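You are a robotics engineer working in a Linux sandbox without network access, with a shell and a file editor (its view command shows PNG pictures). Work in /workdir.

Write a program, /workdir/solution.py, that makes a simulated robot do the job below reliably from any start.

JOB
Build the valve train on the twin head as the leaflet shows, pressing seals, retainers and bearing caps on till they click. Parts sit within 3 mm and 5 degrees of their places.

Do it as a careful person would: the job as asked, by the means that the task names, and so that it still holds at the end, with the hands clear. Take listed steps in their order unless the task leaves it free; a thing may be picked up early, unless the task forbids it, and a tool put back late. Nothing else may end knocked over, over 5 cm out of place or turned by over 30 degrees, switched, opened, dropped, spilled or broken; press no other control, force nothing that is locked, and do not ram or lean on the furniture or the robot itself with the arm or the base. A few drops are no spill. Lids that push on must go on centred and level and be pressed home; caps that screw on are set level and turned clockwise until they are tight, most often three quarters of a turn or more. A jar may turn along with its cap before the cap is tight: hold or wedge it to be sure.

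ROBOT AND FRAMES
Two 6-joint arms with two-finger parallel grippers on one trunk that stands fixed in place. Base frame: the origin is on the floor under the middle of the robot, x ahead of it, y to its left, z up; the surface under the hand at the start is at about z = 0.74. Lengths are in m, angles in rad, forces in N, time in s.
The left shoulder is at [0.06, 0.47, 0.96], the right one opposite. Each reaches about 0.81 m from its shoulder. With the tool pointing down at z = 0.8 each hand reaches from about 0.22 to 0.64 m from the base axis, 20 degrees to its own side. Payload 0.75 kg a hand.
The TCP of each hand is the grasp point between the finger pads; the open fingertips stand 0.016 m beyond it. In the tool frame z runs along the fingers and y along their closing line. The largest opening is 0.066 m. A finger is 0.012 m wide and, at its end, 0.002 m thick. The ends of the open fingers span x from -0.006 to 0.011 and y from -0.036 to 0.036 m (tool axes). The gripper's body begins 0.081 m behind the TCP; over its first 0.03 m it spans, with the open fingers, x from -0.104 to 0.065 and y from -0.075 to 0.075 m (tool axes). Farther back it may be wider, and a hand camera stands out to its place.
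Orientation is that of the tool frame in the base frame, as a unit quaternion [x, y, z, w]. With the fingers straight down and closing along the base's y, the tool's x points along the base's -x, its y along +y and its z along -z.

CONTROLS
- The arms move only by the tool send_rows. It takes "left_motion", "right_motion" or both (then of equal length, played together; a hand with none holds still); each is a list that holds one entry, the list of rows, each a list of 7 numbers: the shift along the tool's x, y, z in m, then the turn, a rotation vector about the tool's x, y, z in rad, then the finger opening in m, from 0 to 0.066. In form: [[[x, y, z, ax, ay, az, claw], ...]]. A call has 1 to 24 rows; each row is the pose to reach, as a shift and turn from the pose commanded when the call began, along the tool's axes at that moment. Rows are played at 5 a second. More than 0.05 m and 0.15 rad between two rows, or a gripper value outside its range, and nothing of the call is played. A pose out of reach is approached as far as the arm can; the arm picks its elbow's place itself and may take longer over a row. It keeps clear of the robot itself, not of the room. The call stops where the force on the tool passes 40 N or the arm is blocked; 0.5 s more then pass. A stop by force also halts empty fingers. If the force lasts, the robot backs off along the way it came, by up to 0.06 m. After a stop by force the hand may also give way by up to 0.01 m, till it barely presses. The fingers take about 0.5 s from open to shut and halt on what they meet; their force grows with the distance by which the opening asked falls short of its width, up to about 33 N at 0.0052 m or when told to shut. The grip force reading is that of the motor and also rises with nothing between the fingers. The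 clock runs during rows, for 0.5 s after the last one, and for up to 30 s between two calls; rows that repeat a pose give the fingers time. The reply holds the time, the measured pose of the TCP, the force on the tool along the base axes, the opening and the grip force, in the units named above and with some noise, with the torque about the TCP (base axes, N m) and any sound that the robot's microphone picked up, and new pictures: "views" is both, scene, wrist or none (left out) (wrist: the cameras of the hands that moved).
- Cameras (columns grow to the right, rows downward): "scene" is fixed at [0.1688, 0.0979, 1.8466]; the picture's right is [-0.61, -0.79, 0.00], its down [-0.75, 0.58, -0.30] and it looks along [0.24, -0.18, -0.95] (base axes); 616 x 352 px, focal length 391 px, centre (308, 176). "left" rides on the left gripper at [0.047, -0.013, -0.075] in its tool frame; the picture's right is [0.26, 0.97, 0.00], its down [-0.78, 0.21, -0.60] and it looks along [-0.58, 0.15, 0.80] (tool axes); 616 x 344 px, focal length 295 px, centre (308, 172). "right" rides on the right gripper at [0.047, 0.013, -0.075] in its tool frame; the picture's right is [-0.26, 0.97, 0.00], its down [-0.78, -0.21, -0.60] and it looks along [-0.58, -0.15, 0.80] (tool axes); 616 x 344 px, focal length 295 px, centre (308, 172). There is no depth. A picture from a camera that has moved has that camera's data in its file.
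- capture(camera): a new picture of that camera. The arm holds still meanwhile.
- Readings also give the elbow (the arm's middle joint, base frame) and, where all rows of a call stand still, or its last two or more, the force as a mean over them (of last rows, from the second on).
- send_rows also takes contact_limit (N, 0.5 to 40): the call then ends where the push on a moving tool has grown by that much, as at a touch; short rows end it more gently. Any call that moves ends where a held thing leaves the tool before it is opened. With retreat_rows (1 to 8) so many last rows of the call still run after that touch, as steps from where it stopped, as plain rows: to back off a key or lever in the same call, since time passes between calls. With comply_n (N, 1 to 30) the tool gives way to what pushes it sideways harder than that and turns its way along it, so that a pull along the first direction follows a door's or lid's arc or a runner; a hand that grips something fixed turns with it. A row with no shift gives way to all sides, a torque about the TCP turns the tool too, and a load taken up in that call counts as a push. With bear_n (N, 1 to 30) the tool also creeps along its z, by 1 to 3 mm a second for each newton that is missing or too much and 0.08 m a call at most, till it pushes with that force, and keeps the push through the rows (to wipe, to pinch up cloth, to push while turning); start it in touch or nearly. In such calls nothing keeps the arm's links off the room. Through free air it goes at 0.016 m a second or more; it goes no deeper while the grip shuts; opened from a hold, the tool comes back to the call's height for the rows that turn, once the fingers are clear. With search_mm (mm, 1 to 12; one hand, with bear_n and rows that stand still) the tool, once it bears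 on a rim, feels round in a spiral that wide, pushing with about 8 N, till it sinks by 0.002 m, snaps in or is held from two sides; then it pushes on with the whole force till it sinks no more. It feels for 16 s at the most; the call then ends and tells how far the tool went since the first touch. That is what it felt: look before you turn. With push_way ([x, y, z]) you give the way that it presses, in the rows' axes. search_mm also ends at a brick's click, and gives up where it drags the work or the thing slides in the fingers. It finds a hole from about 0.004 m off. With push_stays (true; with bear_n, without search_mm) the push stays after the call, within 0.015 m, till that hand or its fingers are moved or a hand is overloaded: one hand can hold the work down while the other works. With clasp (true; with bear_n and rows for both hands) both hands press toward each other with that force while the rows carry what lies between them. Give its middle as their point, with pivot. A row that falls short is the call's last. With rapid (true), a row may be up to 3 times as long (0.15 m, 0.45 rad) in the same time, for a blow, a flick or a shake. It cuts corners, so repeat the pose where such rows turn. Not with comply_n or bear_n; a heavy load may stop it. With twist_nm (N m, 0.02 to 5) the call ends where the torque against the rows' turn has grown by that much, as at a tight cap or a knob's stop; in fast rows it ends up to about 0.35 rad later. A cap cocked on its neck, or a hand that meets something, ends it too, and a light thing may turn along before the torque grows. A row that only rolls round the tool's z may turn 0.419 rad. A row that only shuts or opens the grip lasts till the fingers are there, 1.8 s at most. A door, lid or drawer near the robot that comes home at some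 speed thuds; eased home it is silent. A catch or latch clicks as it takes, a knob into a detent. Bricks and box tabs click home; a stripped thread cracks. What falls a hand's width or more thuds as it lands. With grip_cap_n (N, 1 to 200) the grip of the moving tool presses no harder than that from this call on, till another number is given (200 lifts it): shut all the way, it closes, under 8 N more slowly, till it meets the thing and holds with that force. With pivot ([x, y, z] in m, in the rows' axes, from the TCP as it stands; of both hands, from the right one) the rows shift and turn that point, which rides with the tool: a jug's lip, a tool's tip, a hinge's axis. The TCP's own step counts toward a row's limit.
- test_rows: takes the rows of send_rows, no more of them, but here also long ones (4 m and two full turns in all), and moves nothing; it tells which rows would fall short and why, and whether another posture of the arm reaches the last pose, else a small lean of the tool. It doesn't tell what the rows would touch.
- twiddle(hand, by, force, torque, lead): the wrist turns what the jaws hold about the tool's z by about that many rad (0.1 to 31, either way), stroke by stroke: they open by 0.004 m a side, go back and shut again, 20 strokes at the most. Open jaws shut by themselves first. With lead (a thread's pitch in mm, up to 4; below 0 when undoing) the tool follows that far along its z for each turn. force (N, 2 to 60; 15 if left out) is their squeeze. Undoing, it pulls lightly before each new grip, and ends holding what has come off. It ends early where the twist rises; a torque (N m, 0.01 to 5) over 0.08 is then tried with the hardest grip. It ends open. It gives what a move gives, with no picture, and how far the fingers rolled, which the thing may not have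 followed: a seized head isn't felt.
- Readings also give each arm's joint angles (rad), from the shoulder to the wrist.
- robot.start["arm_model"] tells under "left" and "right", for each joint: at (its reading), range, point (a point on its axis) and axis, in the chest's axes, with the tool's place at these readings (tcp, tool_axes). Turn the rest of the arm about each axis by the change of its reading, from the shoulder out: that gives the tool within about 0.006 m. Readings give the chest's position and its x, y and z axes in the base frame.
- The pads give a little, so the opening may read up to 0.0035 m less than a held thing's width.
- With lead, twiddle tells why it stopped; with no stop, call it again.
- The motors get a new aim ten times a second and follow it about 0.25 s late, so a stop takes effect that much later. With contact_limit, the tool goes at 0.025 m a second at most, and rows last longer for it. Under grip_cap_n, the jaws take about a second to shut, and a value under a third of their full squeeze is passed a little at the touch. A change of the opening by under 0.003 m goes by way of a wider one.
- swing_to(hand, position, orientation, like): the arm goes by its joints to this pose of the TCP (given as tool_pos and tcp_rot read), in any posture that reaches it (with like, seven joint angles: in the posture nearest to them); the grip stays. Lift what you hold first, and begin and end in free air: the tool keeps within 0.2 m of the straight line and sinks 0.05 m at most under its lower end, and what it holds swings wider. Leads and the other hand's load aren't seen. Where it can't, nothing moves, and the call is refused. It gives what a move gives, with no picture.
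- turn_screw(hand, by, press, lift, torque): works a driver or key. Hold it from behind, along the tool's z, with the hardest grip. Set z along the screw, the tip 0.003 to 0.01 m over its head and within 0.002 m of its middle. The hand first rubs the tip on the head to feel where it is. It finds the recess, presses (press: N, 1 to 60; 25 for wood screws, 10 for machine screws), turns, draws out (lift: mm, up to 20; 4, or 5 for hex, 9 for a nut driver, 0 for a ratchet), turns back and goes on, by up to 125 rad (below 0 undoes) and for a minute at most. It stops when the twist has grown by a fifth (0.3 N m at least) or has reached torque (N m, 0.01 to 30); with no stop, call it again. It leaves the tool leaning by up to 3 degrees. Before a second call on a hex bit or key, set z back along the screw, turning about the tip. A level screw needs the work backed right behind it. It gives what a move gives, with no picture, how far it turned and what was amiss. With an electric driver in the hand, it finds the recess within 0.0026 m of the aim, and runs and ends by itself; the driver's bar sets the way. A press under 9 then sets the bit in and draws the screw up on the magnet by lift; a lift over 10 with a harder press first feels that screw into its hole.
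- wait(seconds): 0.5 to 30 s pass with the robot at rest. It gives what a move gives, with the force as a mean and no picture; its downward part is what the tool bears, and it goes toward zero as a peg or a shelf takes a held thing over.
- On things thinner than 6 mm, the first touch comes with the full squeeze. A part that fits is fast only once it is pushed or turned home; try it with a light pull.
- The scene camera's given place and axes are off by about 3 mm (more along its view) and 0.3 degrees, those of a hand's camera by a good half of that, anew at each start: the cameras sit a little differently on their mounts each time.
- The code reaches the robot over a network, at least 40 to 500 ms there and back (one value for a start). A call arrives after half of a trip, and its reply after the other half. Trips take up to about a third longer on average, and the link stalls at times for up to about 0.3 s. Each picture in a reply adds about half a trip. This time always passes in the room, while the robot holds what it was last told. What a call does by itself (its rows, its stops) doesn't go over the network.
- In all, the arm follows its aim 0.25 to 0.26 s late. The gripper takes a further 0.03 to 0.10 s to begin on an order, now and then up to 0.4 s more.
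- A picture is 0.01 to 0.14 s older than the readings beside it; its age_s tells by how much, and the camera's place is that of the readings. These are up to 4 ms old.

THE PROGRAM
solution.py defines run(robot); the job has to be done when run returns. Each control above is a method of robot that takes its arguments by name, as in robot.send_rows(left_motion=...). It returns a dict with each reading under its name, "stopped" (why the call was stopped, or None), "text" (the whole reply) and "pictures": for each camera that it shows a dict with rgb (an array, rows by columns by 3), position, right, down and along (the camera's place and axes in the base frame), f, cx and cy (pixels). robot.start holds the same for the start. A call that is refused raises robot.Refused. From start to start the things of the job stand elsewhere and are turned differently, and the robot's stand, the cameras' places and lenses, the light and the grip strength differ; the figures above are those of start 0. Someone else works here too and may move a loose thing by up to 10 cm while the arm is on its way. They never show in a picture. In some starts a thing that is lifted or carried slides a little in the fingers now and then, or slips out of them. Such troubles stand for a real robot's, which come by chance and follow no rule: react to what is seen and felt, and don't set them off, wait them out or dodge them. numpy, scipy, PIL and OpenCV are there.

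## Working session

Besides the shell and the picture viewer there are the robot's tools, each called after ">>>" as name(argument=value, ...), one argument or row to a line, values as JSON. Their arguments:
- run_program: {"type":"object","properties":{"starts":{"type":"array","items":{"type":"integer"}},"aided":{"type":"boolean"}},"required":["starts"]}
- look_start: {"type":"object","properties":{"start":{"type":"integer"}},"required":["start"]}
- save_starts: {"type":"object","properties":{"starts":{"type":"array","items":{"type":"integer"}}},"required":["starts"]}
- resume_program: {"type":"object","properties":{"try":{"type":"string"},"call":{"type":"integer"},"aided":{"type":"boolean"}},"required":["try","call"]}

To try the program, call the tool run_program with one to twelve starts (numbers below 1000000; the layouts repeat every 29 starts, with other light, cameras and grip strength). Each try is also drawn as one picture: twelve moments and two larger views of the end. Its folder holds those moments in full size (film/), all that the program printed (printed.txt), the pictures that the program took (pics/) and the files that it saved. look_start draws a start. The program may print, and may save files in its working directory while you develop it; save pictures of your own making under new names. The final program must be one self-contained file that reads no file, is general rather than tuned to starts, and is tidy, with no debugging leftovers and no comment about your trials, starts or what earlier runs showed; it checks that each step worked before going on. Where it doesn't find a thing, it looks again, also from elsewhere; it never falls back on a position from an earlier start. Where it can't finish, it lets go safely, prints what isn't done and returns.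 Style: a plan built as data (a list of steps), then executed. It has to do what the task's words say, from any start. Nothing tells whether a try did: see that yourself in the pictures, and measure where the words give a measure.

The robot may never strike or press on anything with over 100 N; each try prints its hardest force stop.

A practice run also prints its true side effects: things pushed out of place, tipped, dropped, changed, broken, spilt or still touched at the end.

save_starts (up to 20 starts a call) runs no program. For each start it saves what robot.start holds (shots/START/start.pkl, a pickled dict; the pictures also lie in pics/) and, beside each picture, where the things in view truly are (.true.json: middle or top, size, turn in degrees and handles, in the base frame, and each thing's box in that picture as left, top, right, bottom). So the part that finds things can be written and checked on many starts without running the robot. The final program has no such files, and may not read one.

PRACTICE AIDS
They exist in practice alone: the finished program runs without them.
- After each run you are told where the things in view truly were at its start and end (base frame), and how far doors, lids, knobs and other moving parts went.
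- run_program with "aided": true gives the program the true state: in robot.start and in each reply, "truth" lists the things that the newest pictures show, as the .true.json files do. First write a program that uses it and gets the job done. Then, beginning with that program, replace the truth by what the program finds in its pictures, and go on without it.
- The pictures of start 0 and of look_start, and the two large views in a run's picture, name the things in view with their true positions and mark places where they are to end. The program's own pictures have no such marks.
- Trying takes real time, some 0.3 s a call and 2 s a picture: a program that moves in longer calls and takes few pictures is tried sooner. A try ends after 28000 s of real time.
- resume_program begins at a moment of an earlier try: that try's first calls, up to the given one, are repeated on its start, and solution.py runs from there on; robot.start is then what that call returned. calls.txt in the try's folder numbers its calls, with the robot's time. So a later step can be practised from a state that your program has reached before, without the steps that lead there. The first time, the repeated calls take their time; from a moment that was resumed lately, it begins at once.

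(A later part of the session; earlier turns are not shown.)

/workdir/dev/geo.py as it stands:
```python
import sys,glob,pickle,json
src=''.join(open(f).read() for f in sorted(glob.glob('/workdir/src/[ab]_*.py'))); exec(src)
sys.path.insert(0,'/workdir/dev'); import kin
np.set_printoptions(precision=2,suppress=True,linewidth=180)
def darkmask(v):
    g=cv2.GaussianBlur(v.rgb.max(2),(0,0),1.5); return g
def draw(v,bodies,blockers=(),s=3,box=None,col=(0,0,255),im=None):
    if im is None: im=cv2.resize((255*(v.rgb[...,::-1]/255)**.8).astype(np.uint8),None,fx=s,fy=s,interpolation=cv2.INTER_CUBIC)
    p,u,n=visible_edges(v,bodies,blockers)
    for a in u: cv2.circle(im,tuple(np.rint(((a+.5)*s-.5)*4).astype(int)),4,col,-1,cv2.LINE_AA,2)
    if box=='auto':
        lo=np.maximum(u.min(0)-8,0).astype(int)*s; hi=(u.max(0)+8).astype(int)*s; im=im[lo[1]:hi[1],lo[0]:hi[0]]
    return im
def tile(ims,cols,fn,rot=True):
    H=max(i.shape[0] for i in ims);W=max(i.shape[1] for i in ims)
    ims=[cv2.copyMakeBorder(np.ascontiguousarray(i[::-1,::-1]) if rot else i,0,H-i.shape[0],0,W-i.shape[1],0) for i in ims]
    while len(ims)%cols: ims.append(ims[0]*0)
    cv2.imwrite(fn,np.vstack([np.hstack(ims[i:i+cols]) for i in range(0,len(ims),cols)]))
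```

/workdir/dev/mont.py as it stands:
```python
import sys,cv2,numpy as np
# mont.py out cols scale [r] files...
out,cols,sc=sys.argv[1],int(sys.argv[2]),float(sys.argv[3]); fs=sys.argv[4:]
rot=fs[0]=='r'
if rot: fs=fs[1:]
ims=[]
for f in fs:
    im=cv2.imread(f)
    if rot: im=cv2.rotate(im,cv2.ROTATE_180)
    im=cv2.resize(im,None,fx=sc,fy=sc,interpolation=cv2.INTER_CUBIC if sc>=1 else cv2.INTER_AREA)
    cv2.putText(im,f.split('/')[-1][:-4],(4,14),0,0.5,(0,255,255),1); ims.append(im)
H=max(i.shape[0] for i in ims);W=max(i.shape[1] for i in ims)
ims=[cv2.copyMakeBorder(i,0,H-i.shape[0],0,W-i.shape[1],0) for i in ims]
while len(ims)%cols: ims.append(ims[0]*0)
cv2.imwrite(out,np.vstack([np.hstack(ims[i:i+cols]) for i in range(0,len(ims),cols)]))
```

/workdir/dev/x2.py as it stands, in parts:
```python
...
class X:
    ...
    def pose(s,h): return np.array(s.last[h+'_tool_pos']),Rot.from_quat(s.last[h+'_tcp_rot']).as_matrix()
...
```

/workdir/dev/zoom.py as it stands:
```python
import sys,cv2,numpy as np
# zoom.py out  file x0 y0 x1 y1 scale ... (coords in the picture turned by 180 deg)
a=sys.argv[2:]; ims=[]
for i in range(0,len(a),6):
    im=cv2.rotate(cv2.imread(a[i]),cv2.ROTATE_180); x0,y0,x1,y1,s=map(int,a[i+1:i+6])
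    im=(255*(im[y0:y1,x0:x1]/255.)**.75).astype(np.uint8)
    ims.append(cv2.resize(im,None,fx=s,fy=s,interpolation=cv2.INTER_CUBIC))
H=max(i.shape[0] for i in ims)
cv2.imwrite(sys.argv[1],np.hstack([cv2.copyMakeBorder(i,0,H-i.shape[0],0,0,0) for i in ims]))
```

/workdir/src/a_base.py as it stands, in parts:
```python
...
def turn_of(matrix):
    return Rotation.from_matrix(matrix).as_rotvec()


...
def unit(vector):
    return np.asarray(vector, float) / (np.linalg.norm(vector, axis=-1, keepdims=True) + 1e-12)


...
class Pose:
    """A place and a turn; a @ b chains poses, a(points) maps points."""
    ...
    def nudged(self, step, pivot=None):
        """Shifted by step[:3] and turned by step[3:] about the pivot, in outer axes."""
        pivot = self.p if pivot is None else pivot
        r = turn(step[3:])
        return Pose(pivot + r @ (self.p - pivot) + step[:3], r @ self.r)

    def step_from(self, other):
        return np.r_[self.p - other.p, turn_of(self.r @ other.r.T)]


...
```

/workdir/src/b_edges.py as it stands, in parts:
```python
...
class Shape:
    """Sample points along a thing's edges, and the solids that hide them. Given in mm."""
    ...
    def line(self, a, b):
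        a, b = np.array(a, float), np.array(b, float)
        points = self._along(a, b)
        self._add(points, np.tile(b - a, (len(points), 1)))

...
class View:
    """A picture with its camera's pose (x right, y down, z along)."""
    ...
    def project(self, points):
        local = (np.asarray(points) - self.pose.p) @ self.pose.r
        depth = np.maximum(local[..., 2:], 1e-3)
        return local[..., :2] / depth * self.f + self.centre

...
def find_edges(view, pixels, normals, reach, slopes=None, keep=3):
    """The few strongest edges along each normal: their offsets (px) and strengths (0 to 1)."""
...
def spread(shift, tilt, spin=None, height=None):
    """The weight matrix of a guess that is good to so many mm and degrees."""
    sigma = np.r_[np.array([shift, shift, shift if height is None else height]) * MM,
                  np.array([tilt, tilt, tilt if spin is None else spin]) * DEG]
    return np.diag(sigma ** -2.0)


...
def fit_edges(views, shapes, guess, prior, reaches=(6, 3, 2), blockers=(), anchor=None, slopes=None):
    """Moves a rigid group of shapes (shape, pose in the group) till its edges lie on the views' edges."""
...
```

View /workdir/v/a.png

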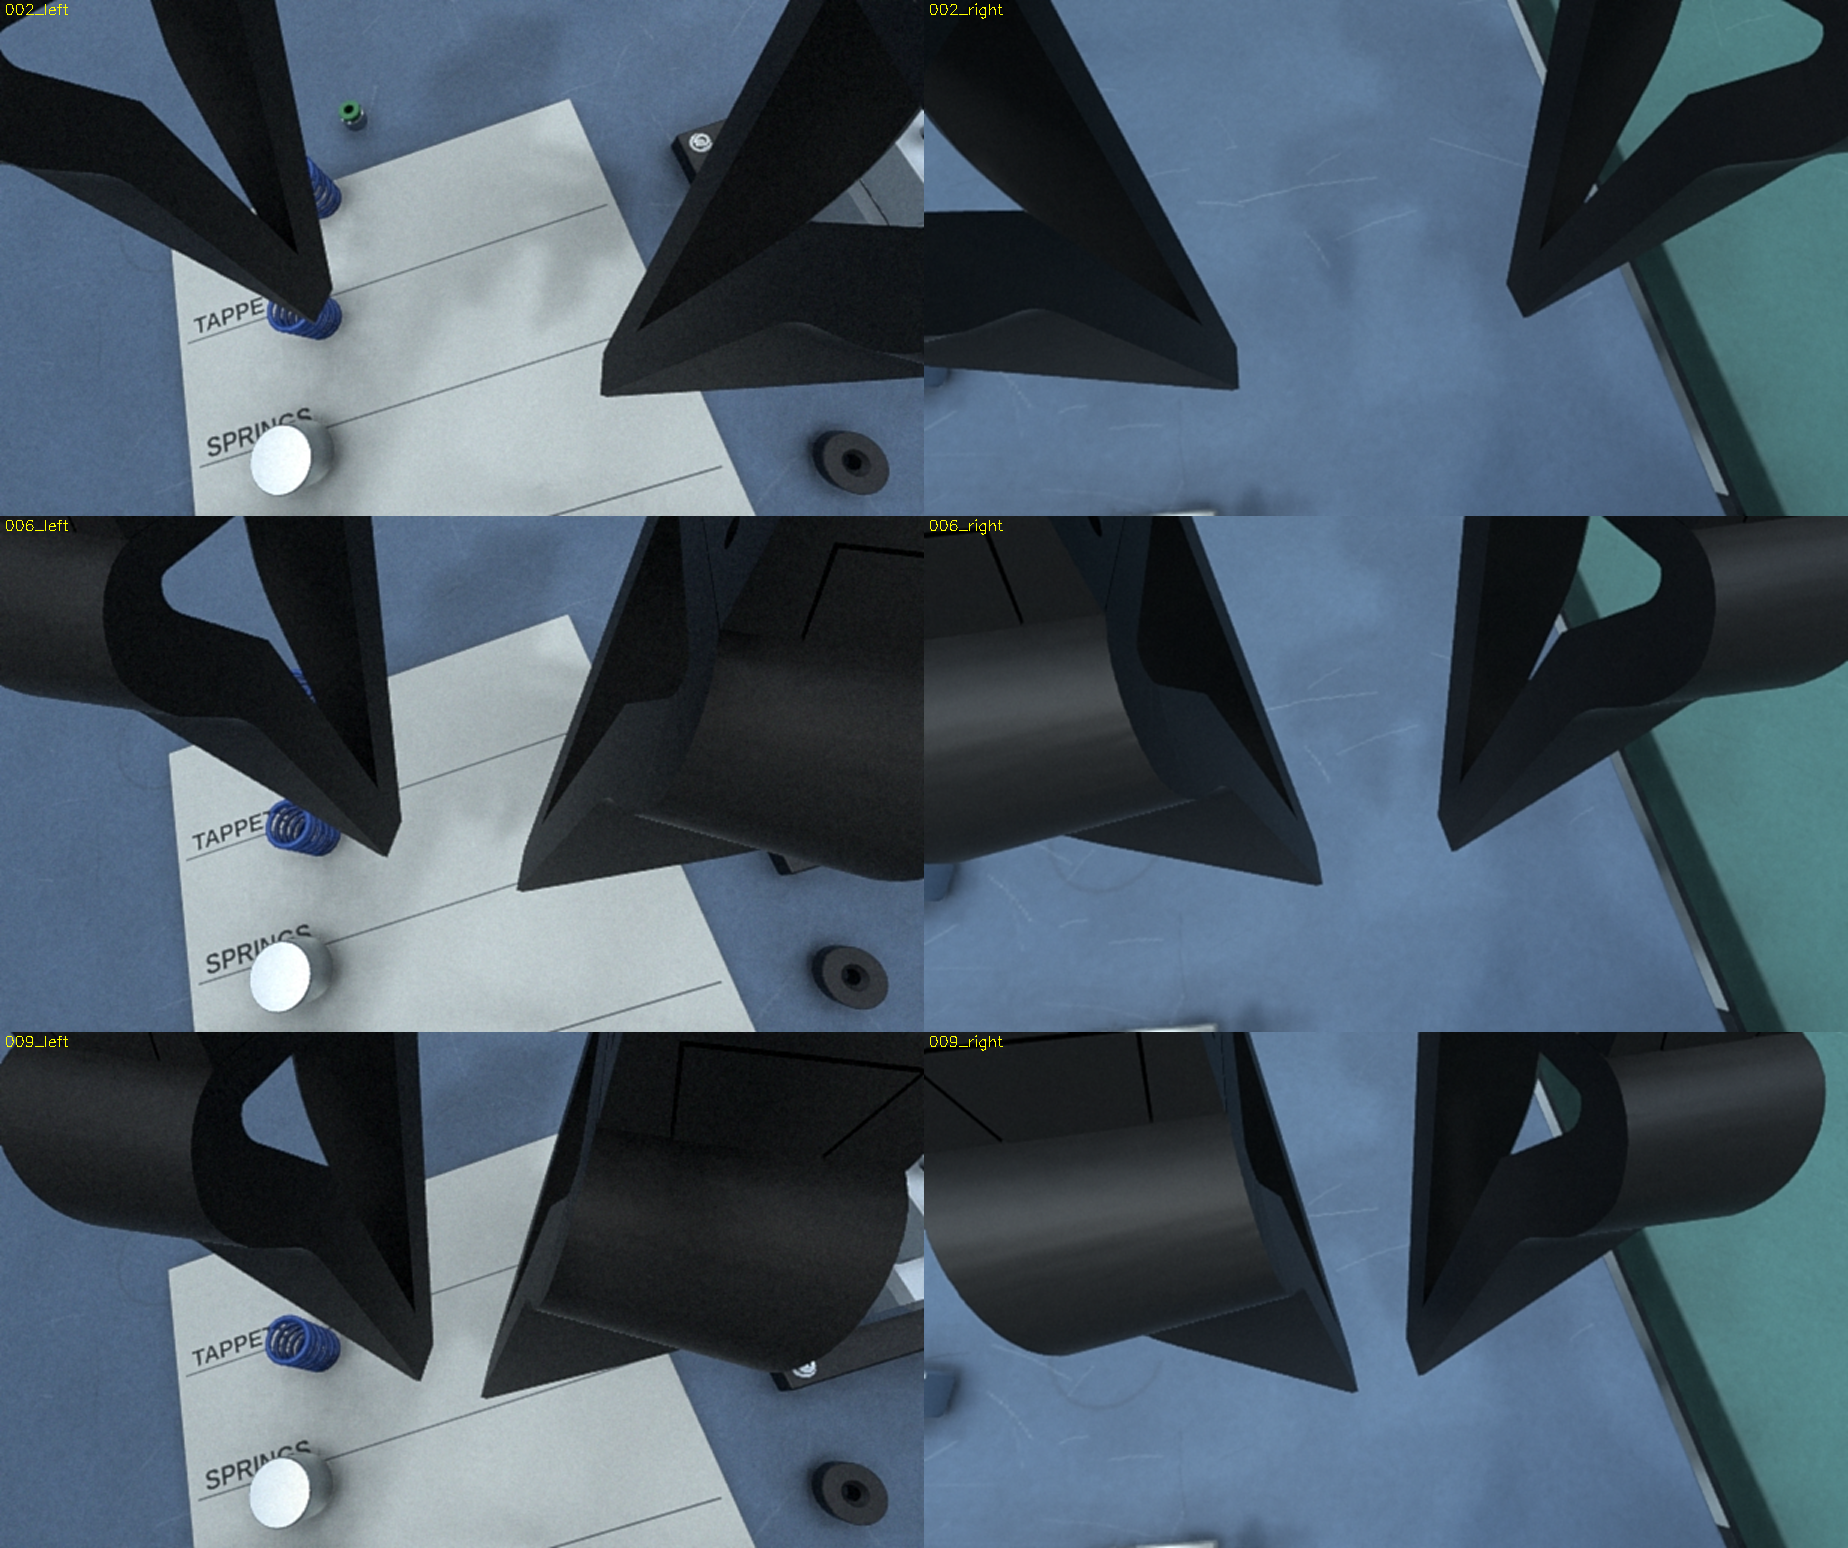

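```bash
cd /workdir; cat > dev/finger2.py <<'EOF'
exec(open('/workdir/dev/geo.py').read())
L=pickle.load(open('/workdir/runs/007_start0/log.pkl','rb'))
S=[r for t,r,c in L if t=='gap']
def tool(r,h): return Pose(r[h+'_tool_pos'],Rotation.from_quat(r[h+'_tcp_rot']).as_matrix())
V=[]
for h in HANDS:
    C=[tool(r,h).inv@View(r['pictures'][h]).told for r in S]
    c=Pose(np.mean([c.p for c in C],0),Rotation.from_matrix([c.r for c in C]).mean().as_matrix())
    for r in S:
        v=View(r['pictures'][h]); v.told=c; v.pose=c; V.append((h,v,r[h+'_finger_gap']*1e3))
print([g for h,v,g in V])
names='xf xn zt yt x1 y1 x2 y2 th cx cz cr ya yb'.split()
x0=np.array([-2,7.8,16.7,0,-27,5,19,17,1.5,19,-52,10,6,28.]+[0]*12)
def pts(x,h,v,g):
    xf,xn,zt,yt,x1,y1,x2,y2,th,cx,cz,cr,ya,yb=x[:14]; k=14+6*(h=='right'); v.pose=v.told.nudged(np.r_[x[k:k+3]*MM,x[k+3:k+6]*DEG])
    out=[]
    for s in(1,-1):
        for a,b,n,t1 in (((xf,yt,zt),(x1,y1,-45),40,.75),((xf,yt,zt),(xn,yt,zt),8,.9),((xn,yt+th,zt),(x2,y2,-30),30,.75)):
            t=np.linspace(.06 if n>8 else .12,t1,n)[:,None]; P=np.array(a)*(1-t)+np.array(b)*t; P=(P+[0,g/2,0])*[1,s,1]*MM; u=v.project(P); d=unit(u[-1]-u[0]); out.append(np.c_[u,np.tile([d[1],-d[0]],(n,1))])
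    return np.vstack(out)
x=x0.copy()
sig=np.array([20]*14+[1.7,1.7,1.7,.17,.17,.17]*2)
for reach in (14,10,6,4,2,2):
    M=[]
    for h,v,g in V:
        p=pts(x,h,v,g); o,w=find_edges(v,p[:,:2],p[:,2:],reach,keep=1); ok=(w[:,0]>.7); M.append((p[:,:2]+o*p[:,2:],p[:,2:],ok))
    def f(x): return np.concatenate([((pts(x,*a)[:,:2]-m[0])*m[1]).sum(1)[m[2]] for a,m in zip(V,M)]+[(x-x0)/sig])
    r=least_squares(f,x,loss='soft_l1',f_scale=max(.3,reach/8)); x=r.x
    print(reach,np.median(abs(r.fun)),len(r.fun))
print(dict(zip(names,x.round(2).tolist())),x[14:])
pickle.dump((x,[(h,v.rgb,v.pose,v.f,g) for h,v,g in V]),open('/tmp/f2.pkl','wb'))
ims=[]
for i in (0,3,5,11):
    h,v,g=V[i]; im=cv2.resize((255*(v.rgb[...,::-1]/255)**.6).astype(np.uint8),None,fx=1.5,fy=1.5)
    for a in pts(x,h,v,g): cv2.circle(im,tuple(np.rint((a[:2]+.5)*1.5-.5).astype(int)),1,(0,0,255),-1)
    cx,cz,cr,ya,yb=x[9:14]
    for s in (1,-1):
        for y in (ya,yb):
            a=np.linspace(0,6.28,40); u=v.project(np.c_[cx+cr*np.cos(a),s*(y+g/2)+0*a,cz+cr*np.sin(a)]*MM)
            for a in u: cv2.circle(im,tuple(np.rint(a*1.5).astype(int)),1,(0,255,0),-1)
    ims.append(im)
tile(ims,2,'/workdir/v/a.png')
EOF
python dev/finger2.py
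```

```text
[66.0, 52.0, 40.0, 29.9, 23.900000000000002, 14.0, 66.0, 52.0, 40.0, 29.9, 23.900000000000002, 14.0]
14 0.10478901765931703 1842
10 0.07086310081960373 1857
6 0.06713436664833417 1858
4 0.06671171889871555 1859
2 0.0665579110853007 1857
2 0.06651260179008052 1857
{'xf': -3.17, 'xn': 6.6, 'zt': 17.04, 'yt': 0.04, 'x1': -25.54, 'y1': 6.28, 'x2': 16.12, 'y2': 22.61, 'th': 2.01, 'cx': 19.0, 'cz': -52.0, 'cr': 10.0, 'ya': 6.0, 'yb': 28.0} [-0.57 -1.06 -0.48 -0.02 -0.04 -0.15  0.67 -0.45  0.45  0.06  0.05  0.19]
```

View /workdir/v/a.png

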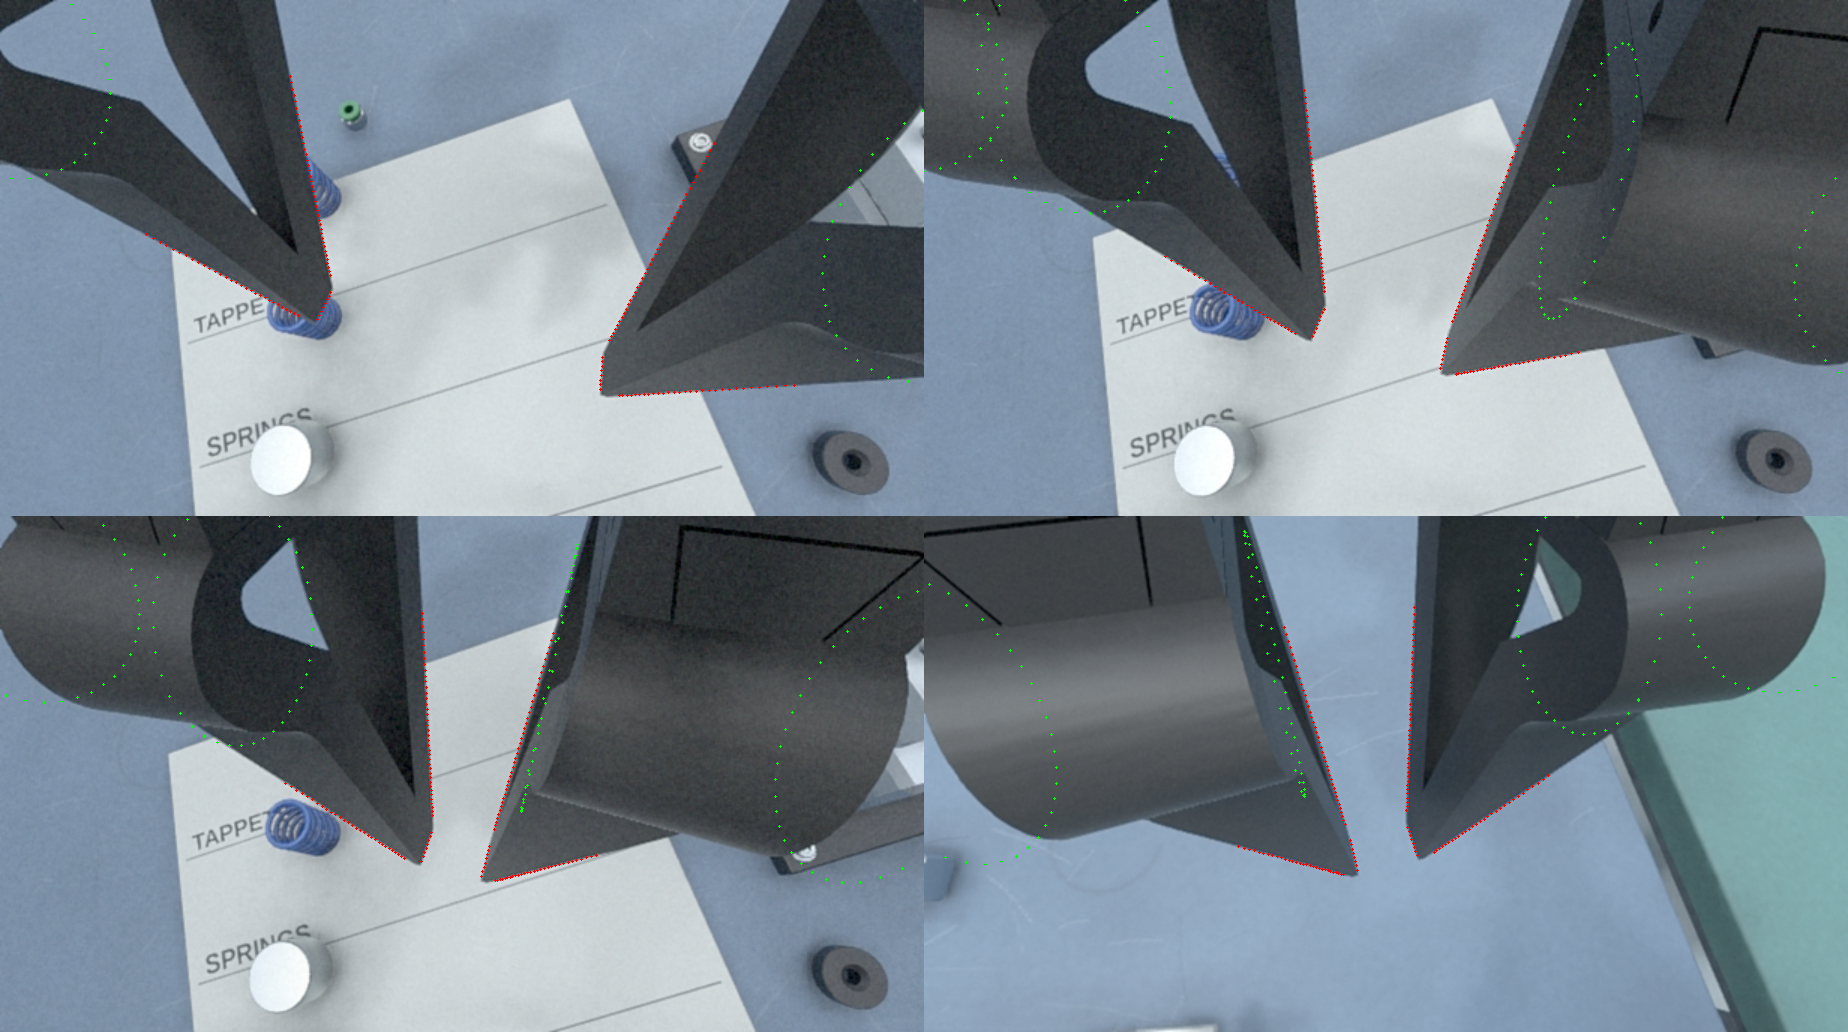

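```bash
cd /workdir; cat > dev/finger3.py <<'EOF'
exec(open('/workdir/dev/geo.py').read())
def tool(r,h): return Pose(r[h+'_tool_pos'],Rotation.from_quat(r[h+'_tcp_rot']).as_matrix())
def fingers(g):
    s=Shape(1.0)
    for k in (1,-1):
        P=lambda x,y,z:np.array([x,k*(y+g/2),z])
        far,near,heel,back,out=P(-3.17,.04,17.04),P(6.6,.04,17.04),P(6.6,2.05,17.04),P(-25.54,6.28,-45),P(16.12,22.61,-30)
        s.line(far+.05*(back-far),far+.75*(back-far)); s.line(far+.1*(near-far),far+.9*(near-far)); s.line(heel+.05*(out-heel),heel+.75*(out-heel))
    return s
A={h:[] for h in HANDS}; T={h:[] for h in HANDS}
for i in range(29):
    r=pickle.load(open(f'/workdir/shots/{i}/start.pkl','rb'))
    if i==0: print({k:v for k,v in r['pictures']['left'].items() if k!='rgb'},r['left_tool_pos'],r['left_tcp_rot'],r['left_joint angles'])
    o=[]
    for h in HANDS:
        v=View(r['pictures'][h]); v.pose=tool(r,h).inv@v.told
        f=fit_edges([v],[(fingers(r[h+'_finger_gap']*1e3),Pose())],Pose(),spread(3,.3),(16,10,5,3,2))
        c=f.pose.inv@v.pose; A[h].append(np.r_[c.p*1e3,turn_of(c.r)]); T[h].append(np.r_[v.pose.p*1e3,turn_of(v.pose.r)])
        o+=[c.step_from(v.pose)/([MM]*3+[DEG]*3),round(f.share,2),round(v.f,1)]
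    if i<12 or min(o[1],o[4])<.7: print(i,*o)
np.set_printoptions(precision=4)
for h in HANDS: print(h,'fit',np.mean(A[h],0),np.std(A[h],0),'\n told',np.mean(T[h],0),np.std(T[h],0))
EOF
python dev/finger3.py
```

```text
{'position': array([0.27, 0.14, 1.14]), 'right': array([-0.25,  0.97,  0.01]), 'down': array([0.78, 0.2 , 0.59]), 'along': array([ 0.57,  0.16, -0.81]), 'f': 295.4, 'cx': 308.0, 'cy': 172.0, 'age_s': 0.038} [0.3169, 0.1567, 1.0673] [0.002, 1.0, 0.005, -0.004] [0.885, 0.168, 0.0, 1.333, 0.0, 1.656, 0.881]
0 [-0.71 -0.71 -0.63 -0.01 -0.15 -0.05] 0.97 295.4 [ 1.2  -0.55  0.66  0.07 -0.09  0.13] 0.92 295.4
1 [-1.66 -0.14 -1.24 -0.14 -0.08 -0.22] 0.99 295.4 [-1.66  0.45  0.29  0.01 -0.01  0.14] 0.98 295.4
2 [-0.79  0.46  2.16 -0.13 -0.09  0.09] 0.96 295.4 [-0.39  1.18  1.6   0.04 -0.28  0.1 ] 0.94 295.4
3 [-2.46 -0.69  0.09 -0.09 -0.14 -0.02] 0.97 295.4 [-1.42  1.93 -1.23  0.03  0.02  0.06] 0.91 295.4
4 [-0.58  0.41  2.01 -0.11 -0.03 -0.38] 0.99 295.4 [-2.47  1.5   1.18  0.21 -0.11 -0.08] 0.92 295.4
5 [-0.97 -0.05  1.2  -0.27 -0.14 -0.07] 0.97 295.4 [-2.86 -2.84  1.63 -0.14 -0.01  0.27] 0.99 295.4
6 [ 0.18 -1.43 -1.47 -0.23 -0.04 -0.05] 0.95 295.4 [-1.41 -1.    2.64  0.05  0.05 -0.  ] 0.96 295.4
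7 [-1.76  1.4  -1.91 -0.2  -0.07  0.16] 0.97 295.4 [-1.61 -0.27  0.31 -0.01 -0.06  0.3 ] 0.97 295.4
8 [-2.93 -0.23  0.12 -0.11 -0.31 -0.1 ] 0.97 295.4 [-3.51  1.15  3.56  0.04 -0.1   0.05] 0.98 295.4
9 [ 0.09  0.85 -1.   -0.14 -0.18 -0.15] 0.95 295.4 [-4.93  0.89  1.73  0.07 -0.09  0.15] 0.93 295.4
10 [-0.87 -1.02  3.33 -0.14 -0.25 -0.04] 0.98 295.4 [-1.93 -0.49  0.66 -0.06 -0.19  0.08] 0.94 295.4
11 [-4.39 -0.34  2.41 -0.05 -0.07 -0.13] 0.94 295.4 [-3.21 -0.68  0.78  0.1   0.05  0.  ] 0.93 295.4
left fit [ 45.2093 -12.8315 -74.4194  -0.5465  -0.418    1.2632] [1.4221 0.9915 1.5705 0.0019 0.0017 0.0017] 
 told [ 47.1768 -12.5428 -75.1539  -0.5434  -0.4182   1.2642] [0.3523 0.3886 0.1647 0.0013 0.0015 0.0009]
right fit [ 45.7314  12.996  -75.1102  -0.4476  -0.5849   1.7607] [1.4783 1.0258 1.4399 0.0014 0.0018 0.0017] 
 told [ 47.2841  12.4779 -75.9188  -0.4478  -0.5824   1.7598] [0.5594 0.4558 0.1741 0.001  0.0013 0.0011]
```

```bash
cd /workdir; python - <<'EOF'
exec(open('/workdir/dev/geo.py').read())
np.set_printoptions(precision=6)
L=pickle.load(open('/workdir/runs/006_start11/log.pkl','rb'))
r=[r for t,r,c in L if t=='head' and r.get('pictures')][0]
for h in r['pictures']: print({k:v for k,v in r['pictures'][h].items() if k!='rgb'},r[h+'_tool_pos'],r[h+'_tcp_rot'],r[h+'_joint angles'])
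np.set_printoptions(precision=3)
for f in ['006_start11','006_start6','006_start9','006_start23','007_start0']:
  L=pickle.load(open(f'/workdir/runs/{f}/log.pkl','rb'))
  for h in HANDS:
    C=[Pose(r[h+'_tool_pos'],Rotation.from_quat(r[h+'_tcp_rot']).as_matrix()).inv@View(r['pictures'][h]).told for t,r,c in L if h in r.get('pictures',{}) and h+'_tool_pos' in r]
    X=np.array([np.r_[c.p*1e3,turn_of(c.r)*1e3] for c in C]); print(f,h,len(X),X.mean(0),X.std(0))
EOF
```

```text
{'position': array([0.3249, 0.132 , 1.0435]), 'right': array([0.5823, 0.8129, 0.0056]), 'down': array([ 0.6586, -0.4757,  0.583 ]), 'along': array([ 0.4766, -0.3359, -0.8125]), 'f': 295.4, 'cx': 308.0, 'cy': 172.0, 'age_s': 0.036} [0.3641, 0.1041, 0.9671] [0.427, 0.904, 0.004, -0.008] [0.876, 0.44, 0.0, 1.26, 0.0, 1.459, -0.005]
006_start11 left 13 [  47.601  -12.504  -75.207 -544.806 -417.785 1263.81 ] [0.202 0.346 0.173 0.883 1.032 0.904]
006_start11 right 13 [  47.44    13.129  -75.904 -449.64  -582.846 1759.042] [0.353 0.224 0.138 1.045 1.274 0.77 ]
006_start6 left 13 [  46.958  -12.022  -75.144 -544.22  -418.77  1264.551] [0.411 0.203 0.192 0.776 1.012 0.667]
006_start6 right 13 [  46.362   12.428  -76.036 -447.827 -582.325 1759.116] [0.137 0.416 0.158 0.939 0.778 0.611]
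006_start9 left 13 [  46.705  -12.57   -75.258 -543.366 -420.12  1264.042] [0.145 0.282 0.153 1.602 1.03  0.786]
006_start9 right 13 [  47.776   11.969  -75.541 -447.133 -583.373 1759.008] [0.377 0.18  0.107 1.128 1.141 0.788]
006_start23 left 13 [  47.031  -12.106  -75.259 -543.963 -418.479 1264.107] [0.285 0.251 0.089 0.867 0.791 0.686]
006_start23 right 13 [  46.592   12.35   -75.907 -448.999 -582.18  1758.786] [0.223 0.38  0.216 0.963 0.493 0.813]
007_start0 left 7 [  46.711  -12.295  -75.243 -543.823 -418.394 1263.981] [0.078 0.144 0.079 0.659 0.663 0.505]
007_start0 right 19 [  46.881   12.306  -75.899 -448.064 -582.657 1758.443] [0.246 0.326 0.133 0.988 0.851 0.827]
```

```bash
cd /workdir; P=runs/007_start0/pics; python dev/zoom.py v/a.png $P/027_right.png 150 40 480 344 3 $P/030_right.png 150 20 460 344 3;  python dev/zoom.py v/b.png $P/038_right.png 200 90 460 344 4 $P/036_right.png 190 120 420 310 4
```

```text
(no output)
```

View /workdir/v/a.png

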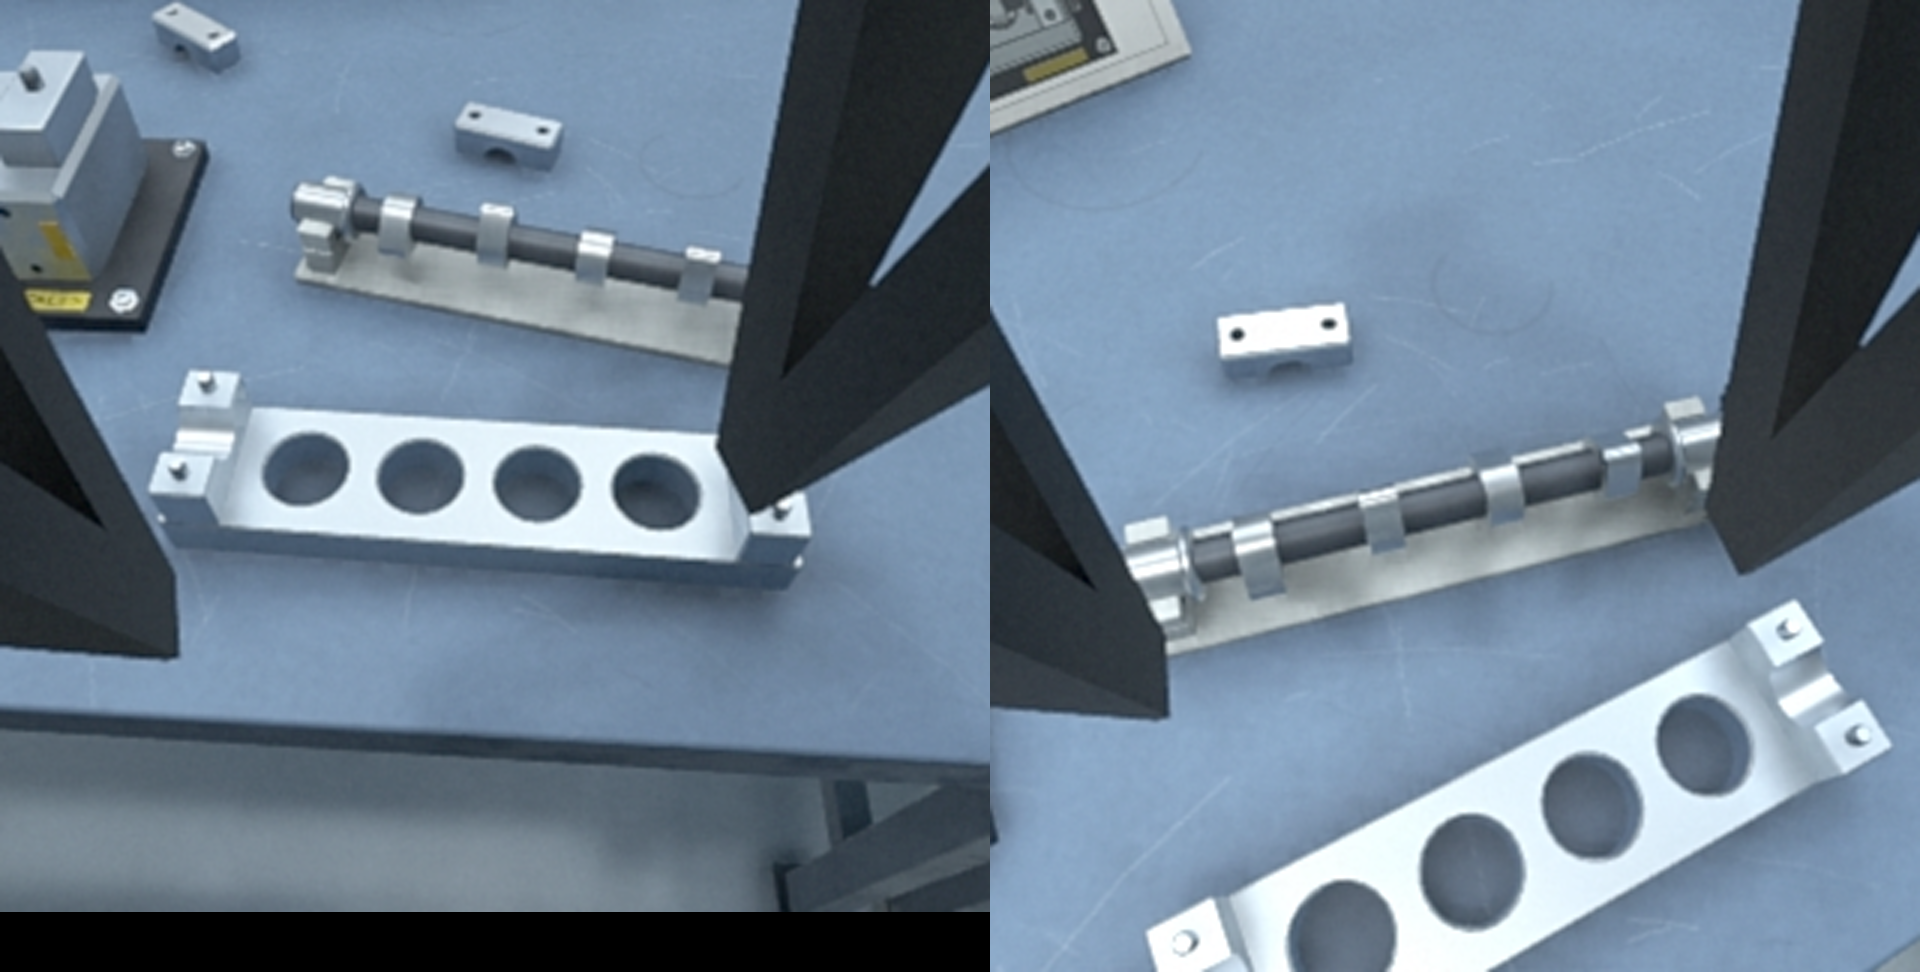

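View /workdir/v/b.png

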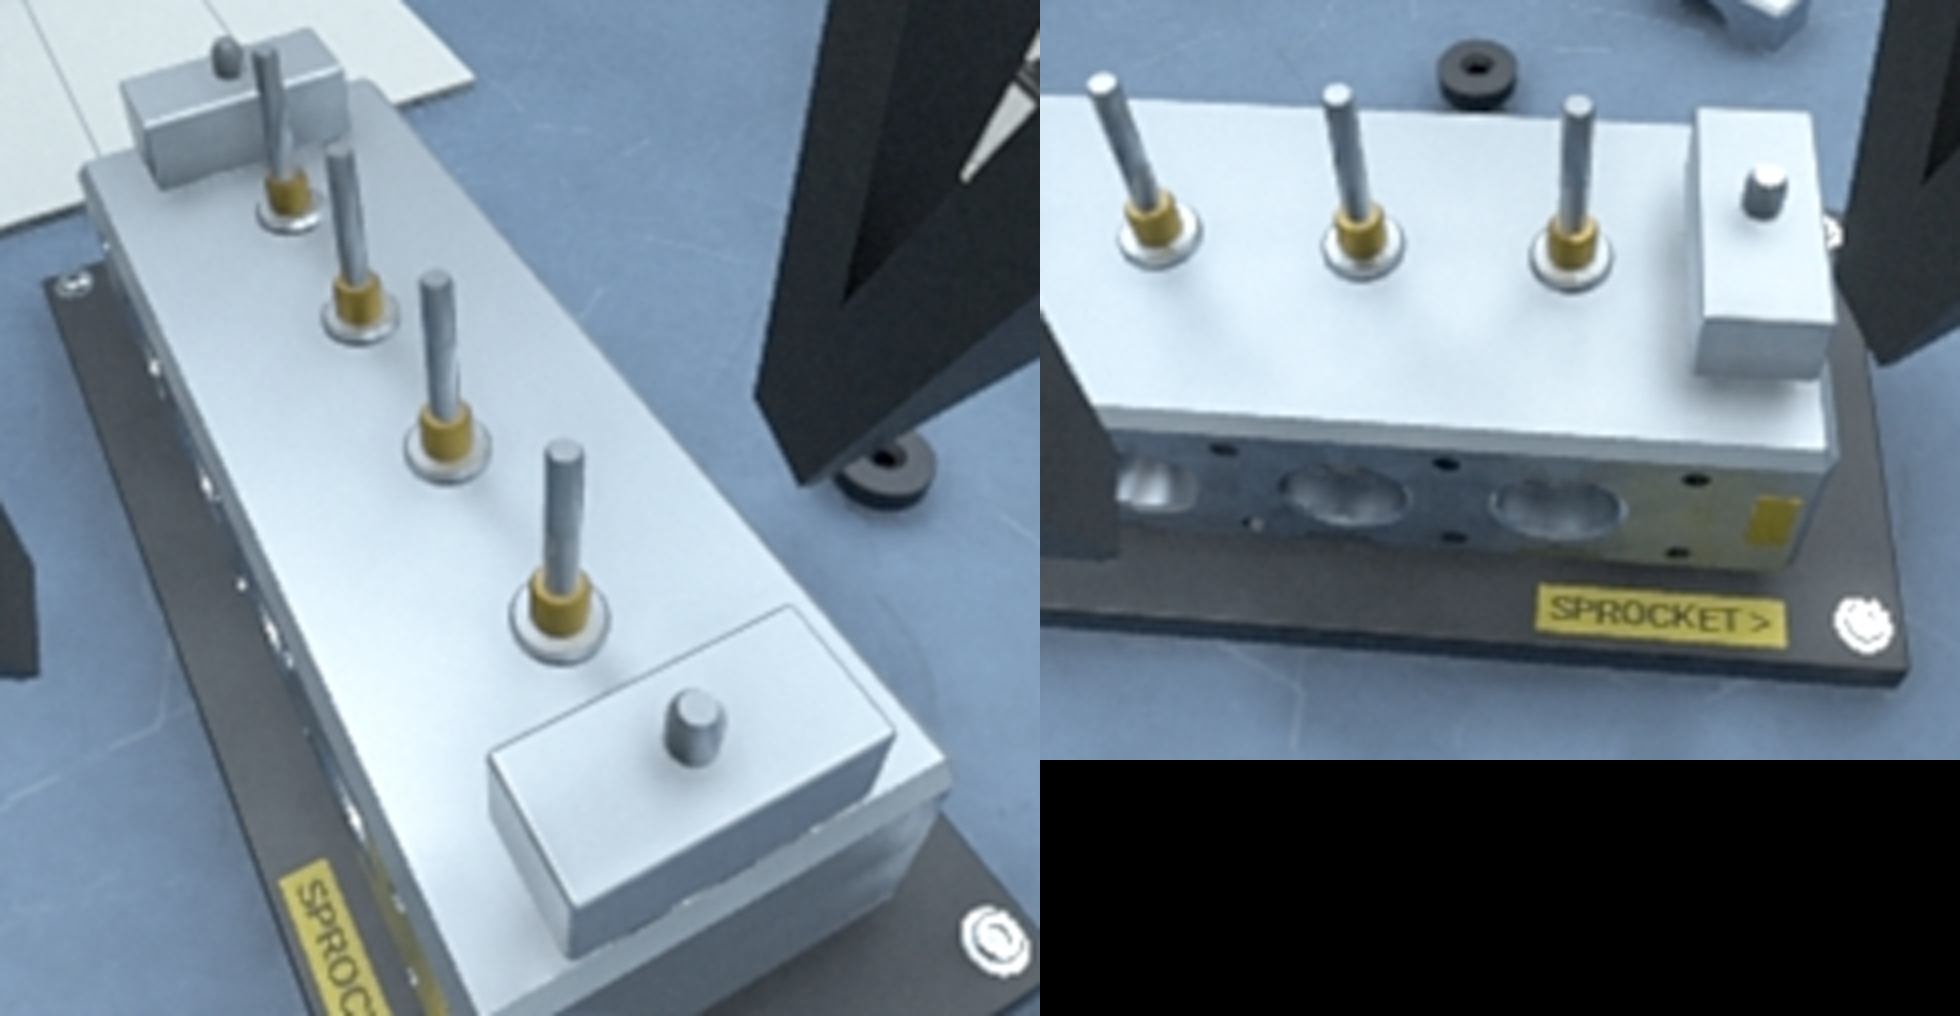

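```bash
cd /workdir; python dev/mont.py v/a.png 5 0.62 r $(for i in 1 2 3 4 5 6 7 8 9 10 11 12 13 14 15 16 17 18 19 20; do echo shots/$i/pics/000_left.png; done) $(for i in 1 2 3 4 5 6 7 8 9 10; do echo shots/$i/pics/000_right.png; done)
```

```text
(no output)
```

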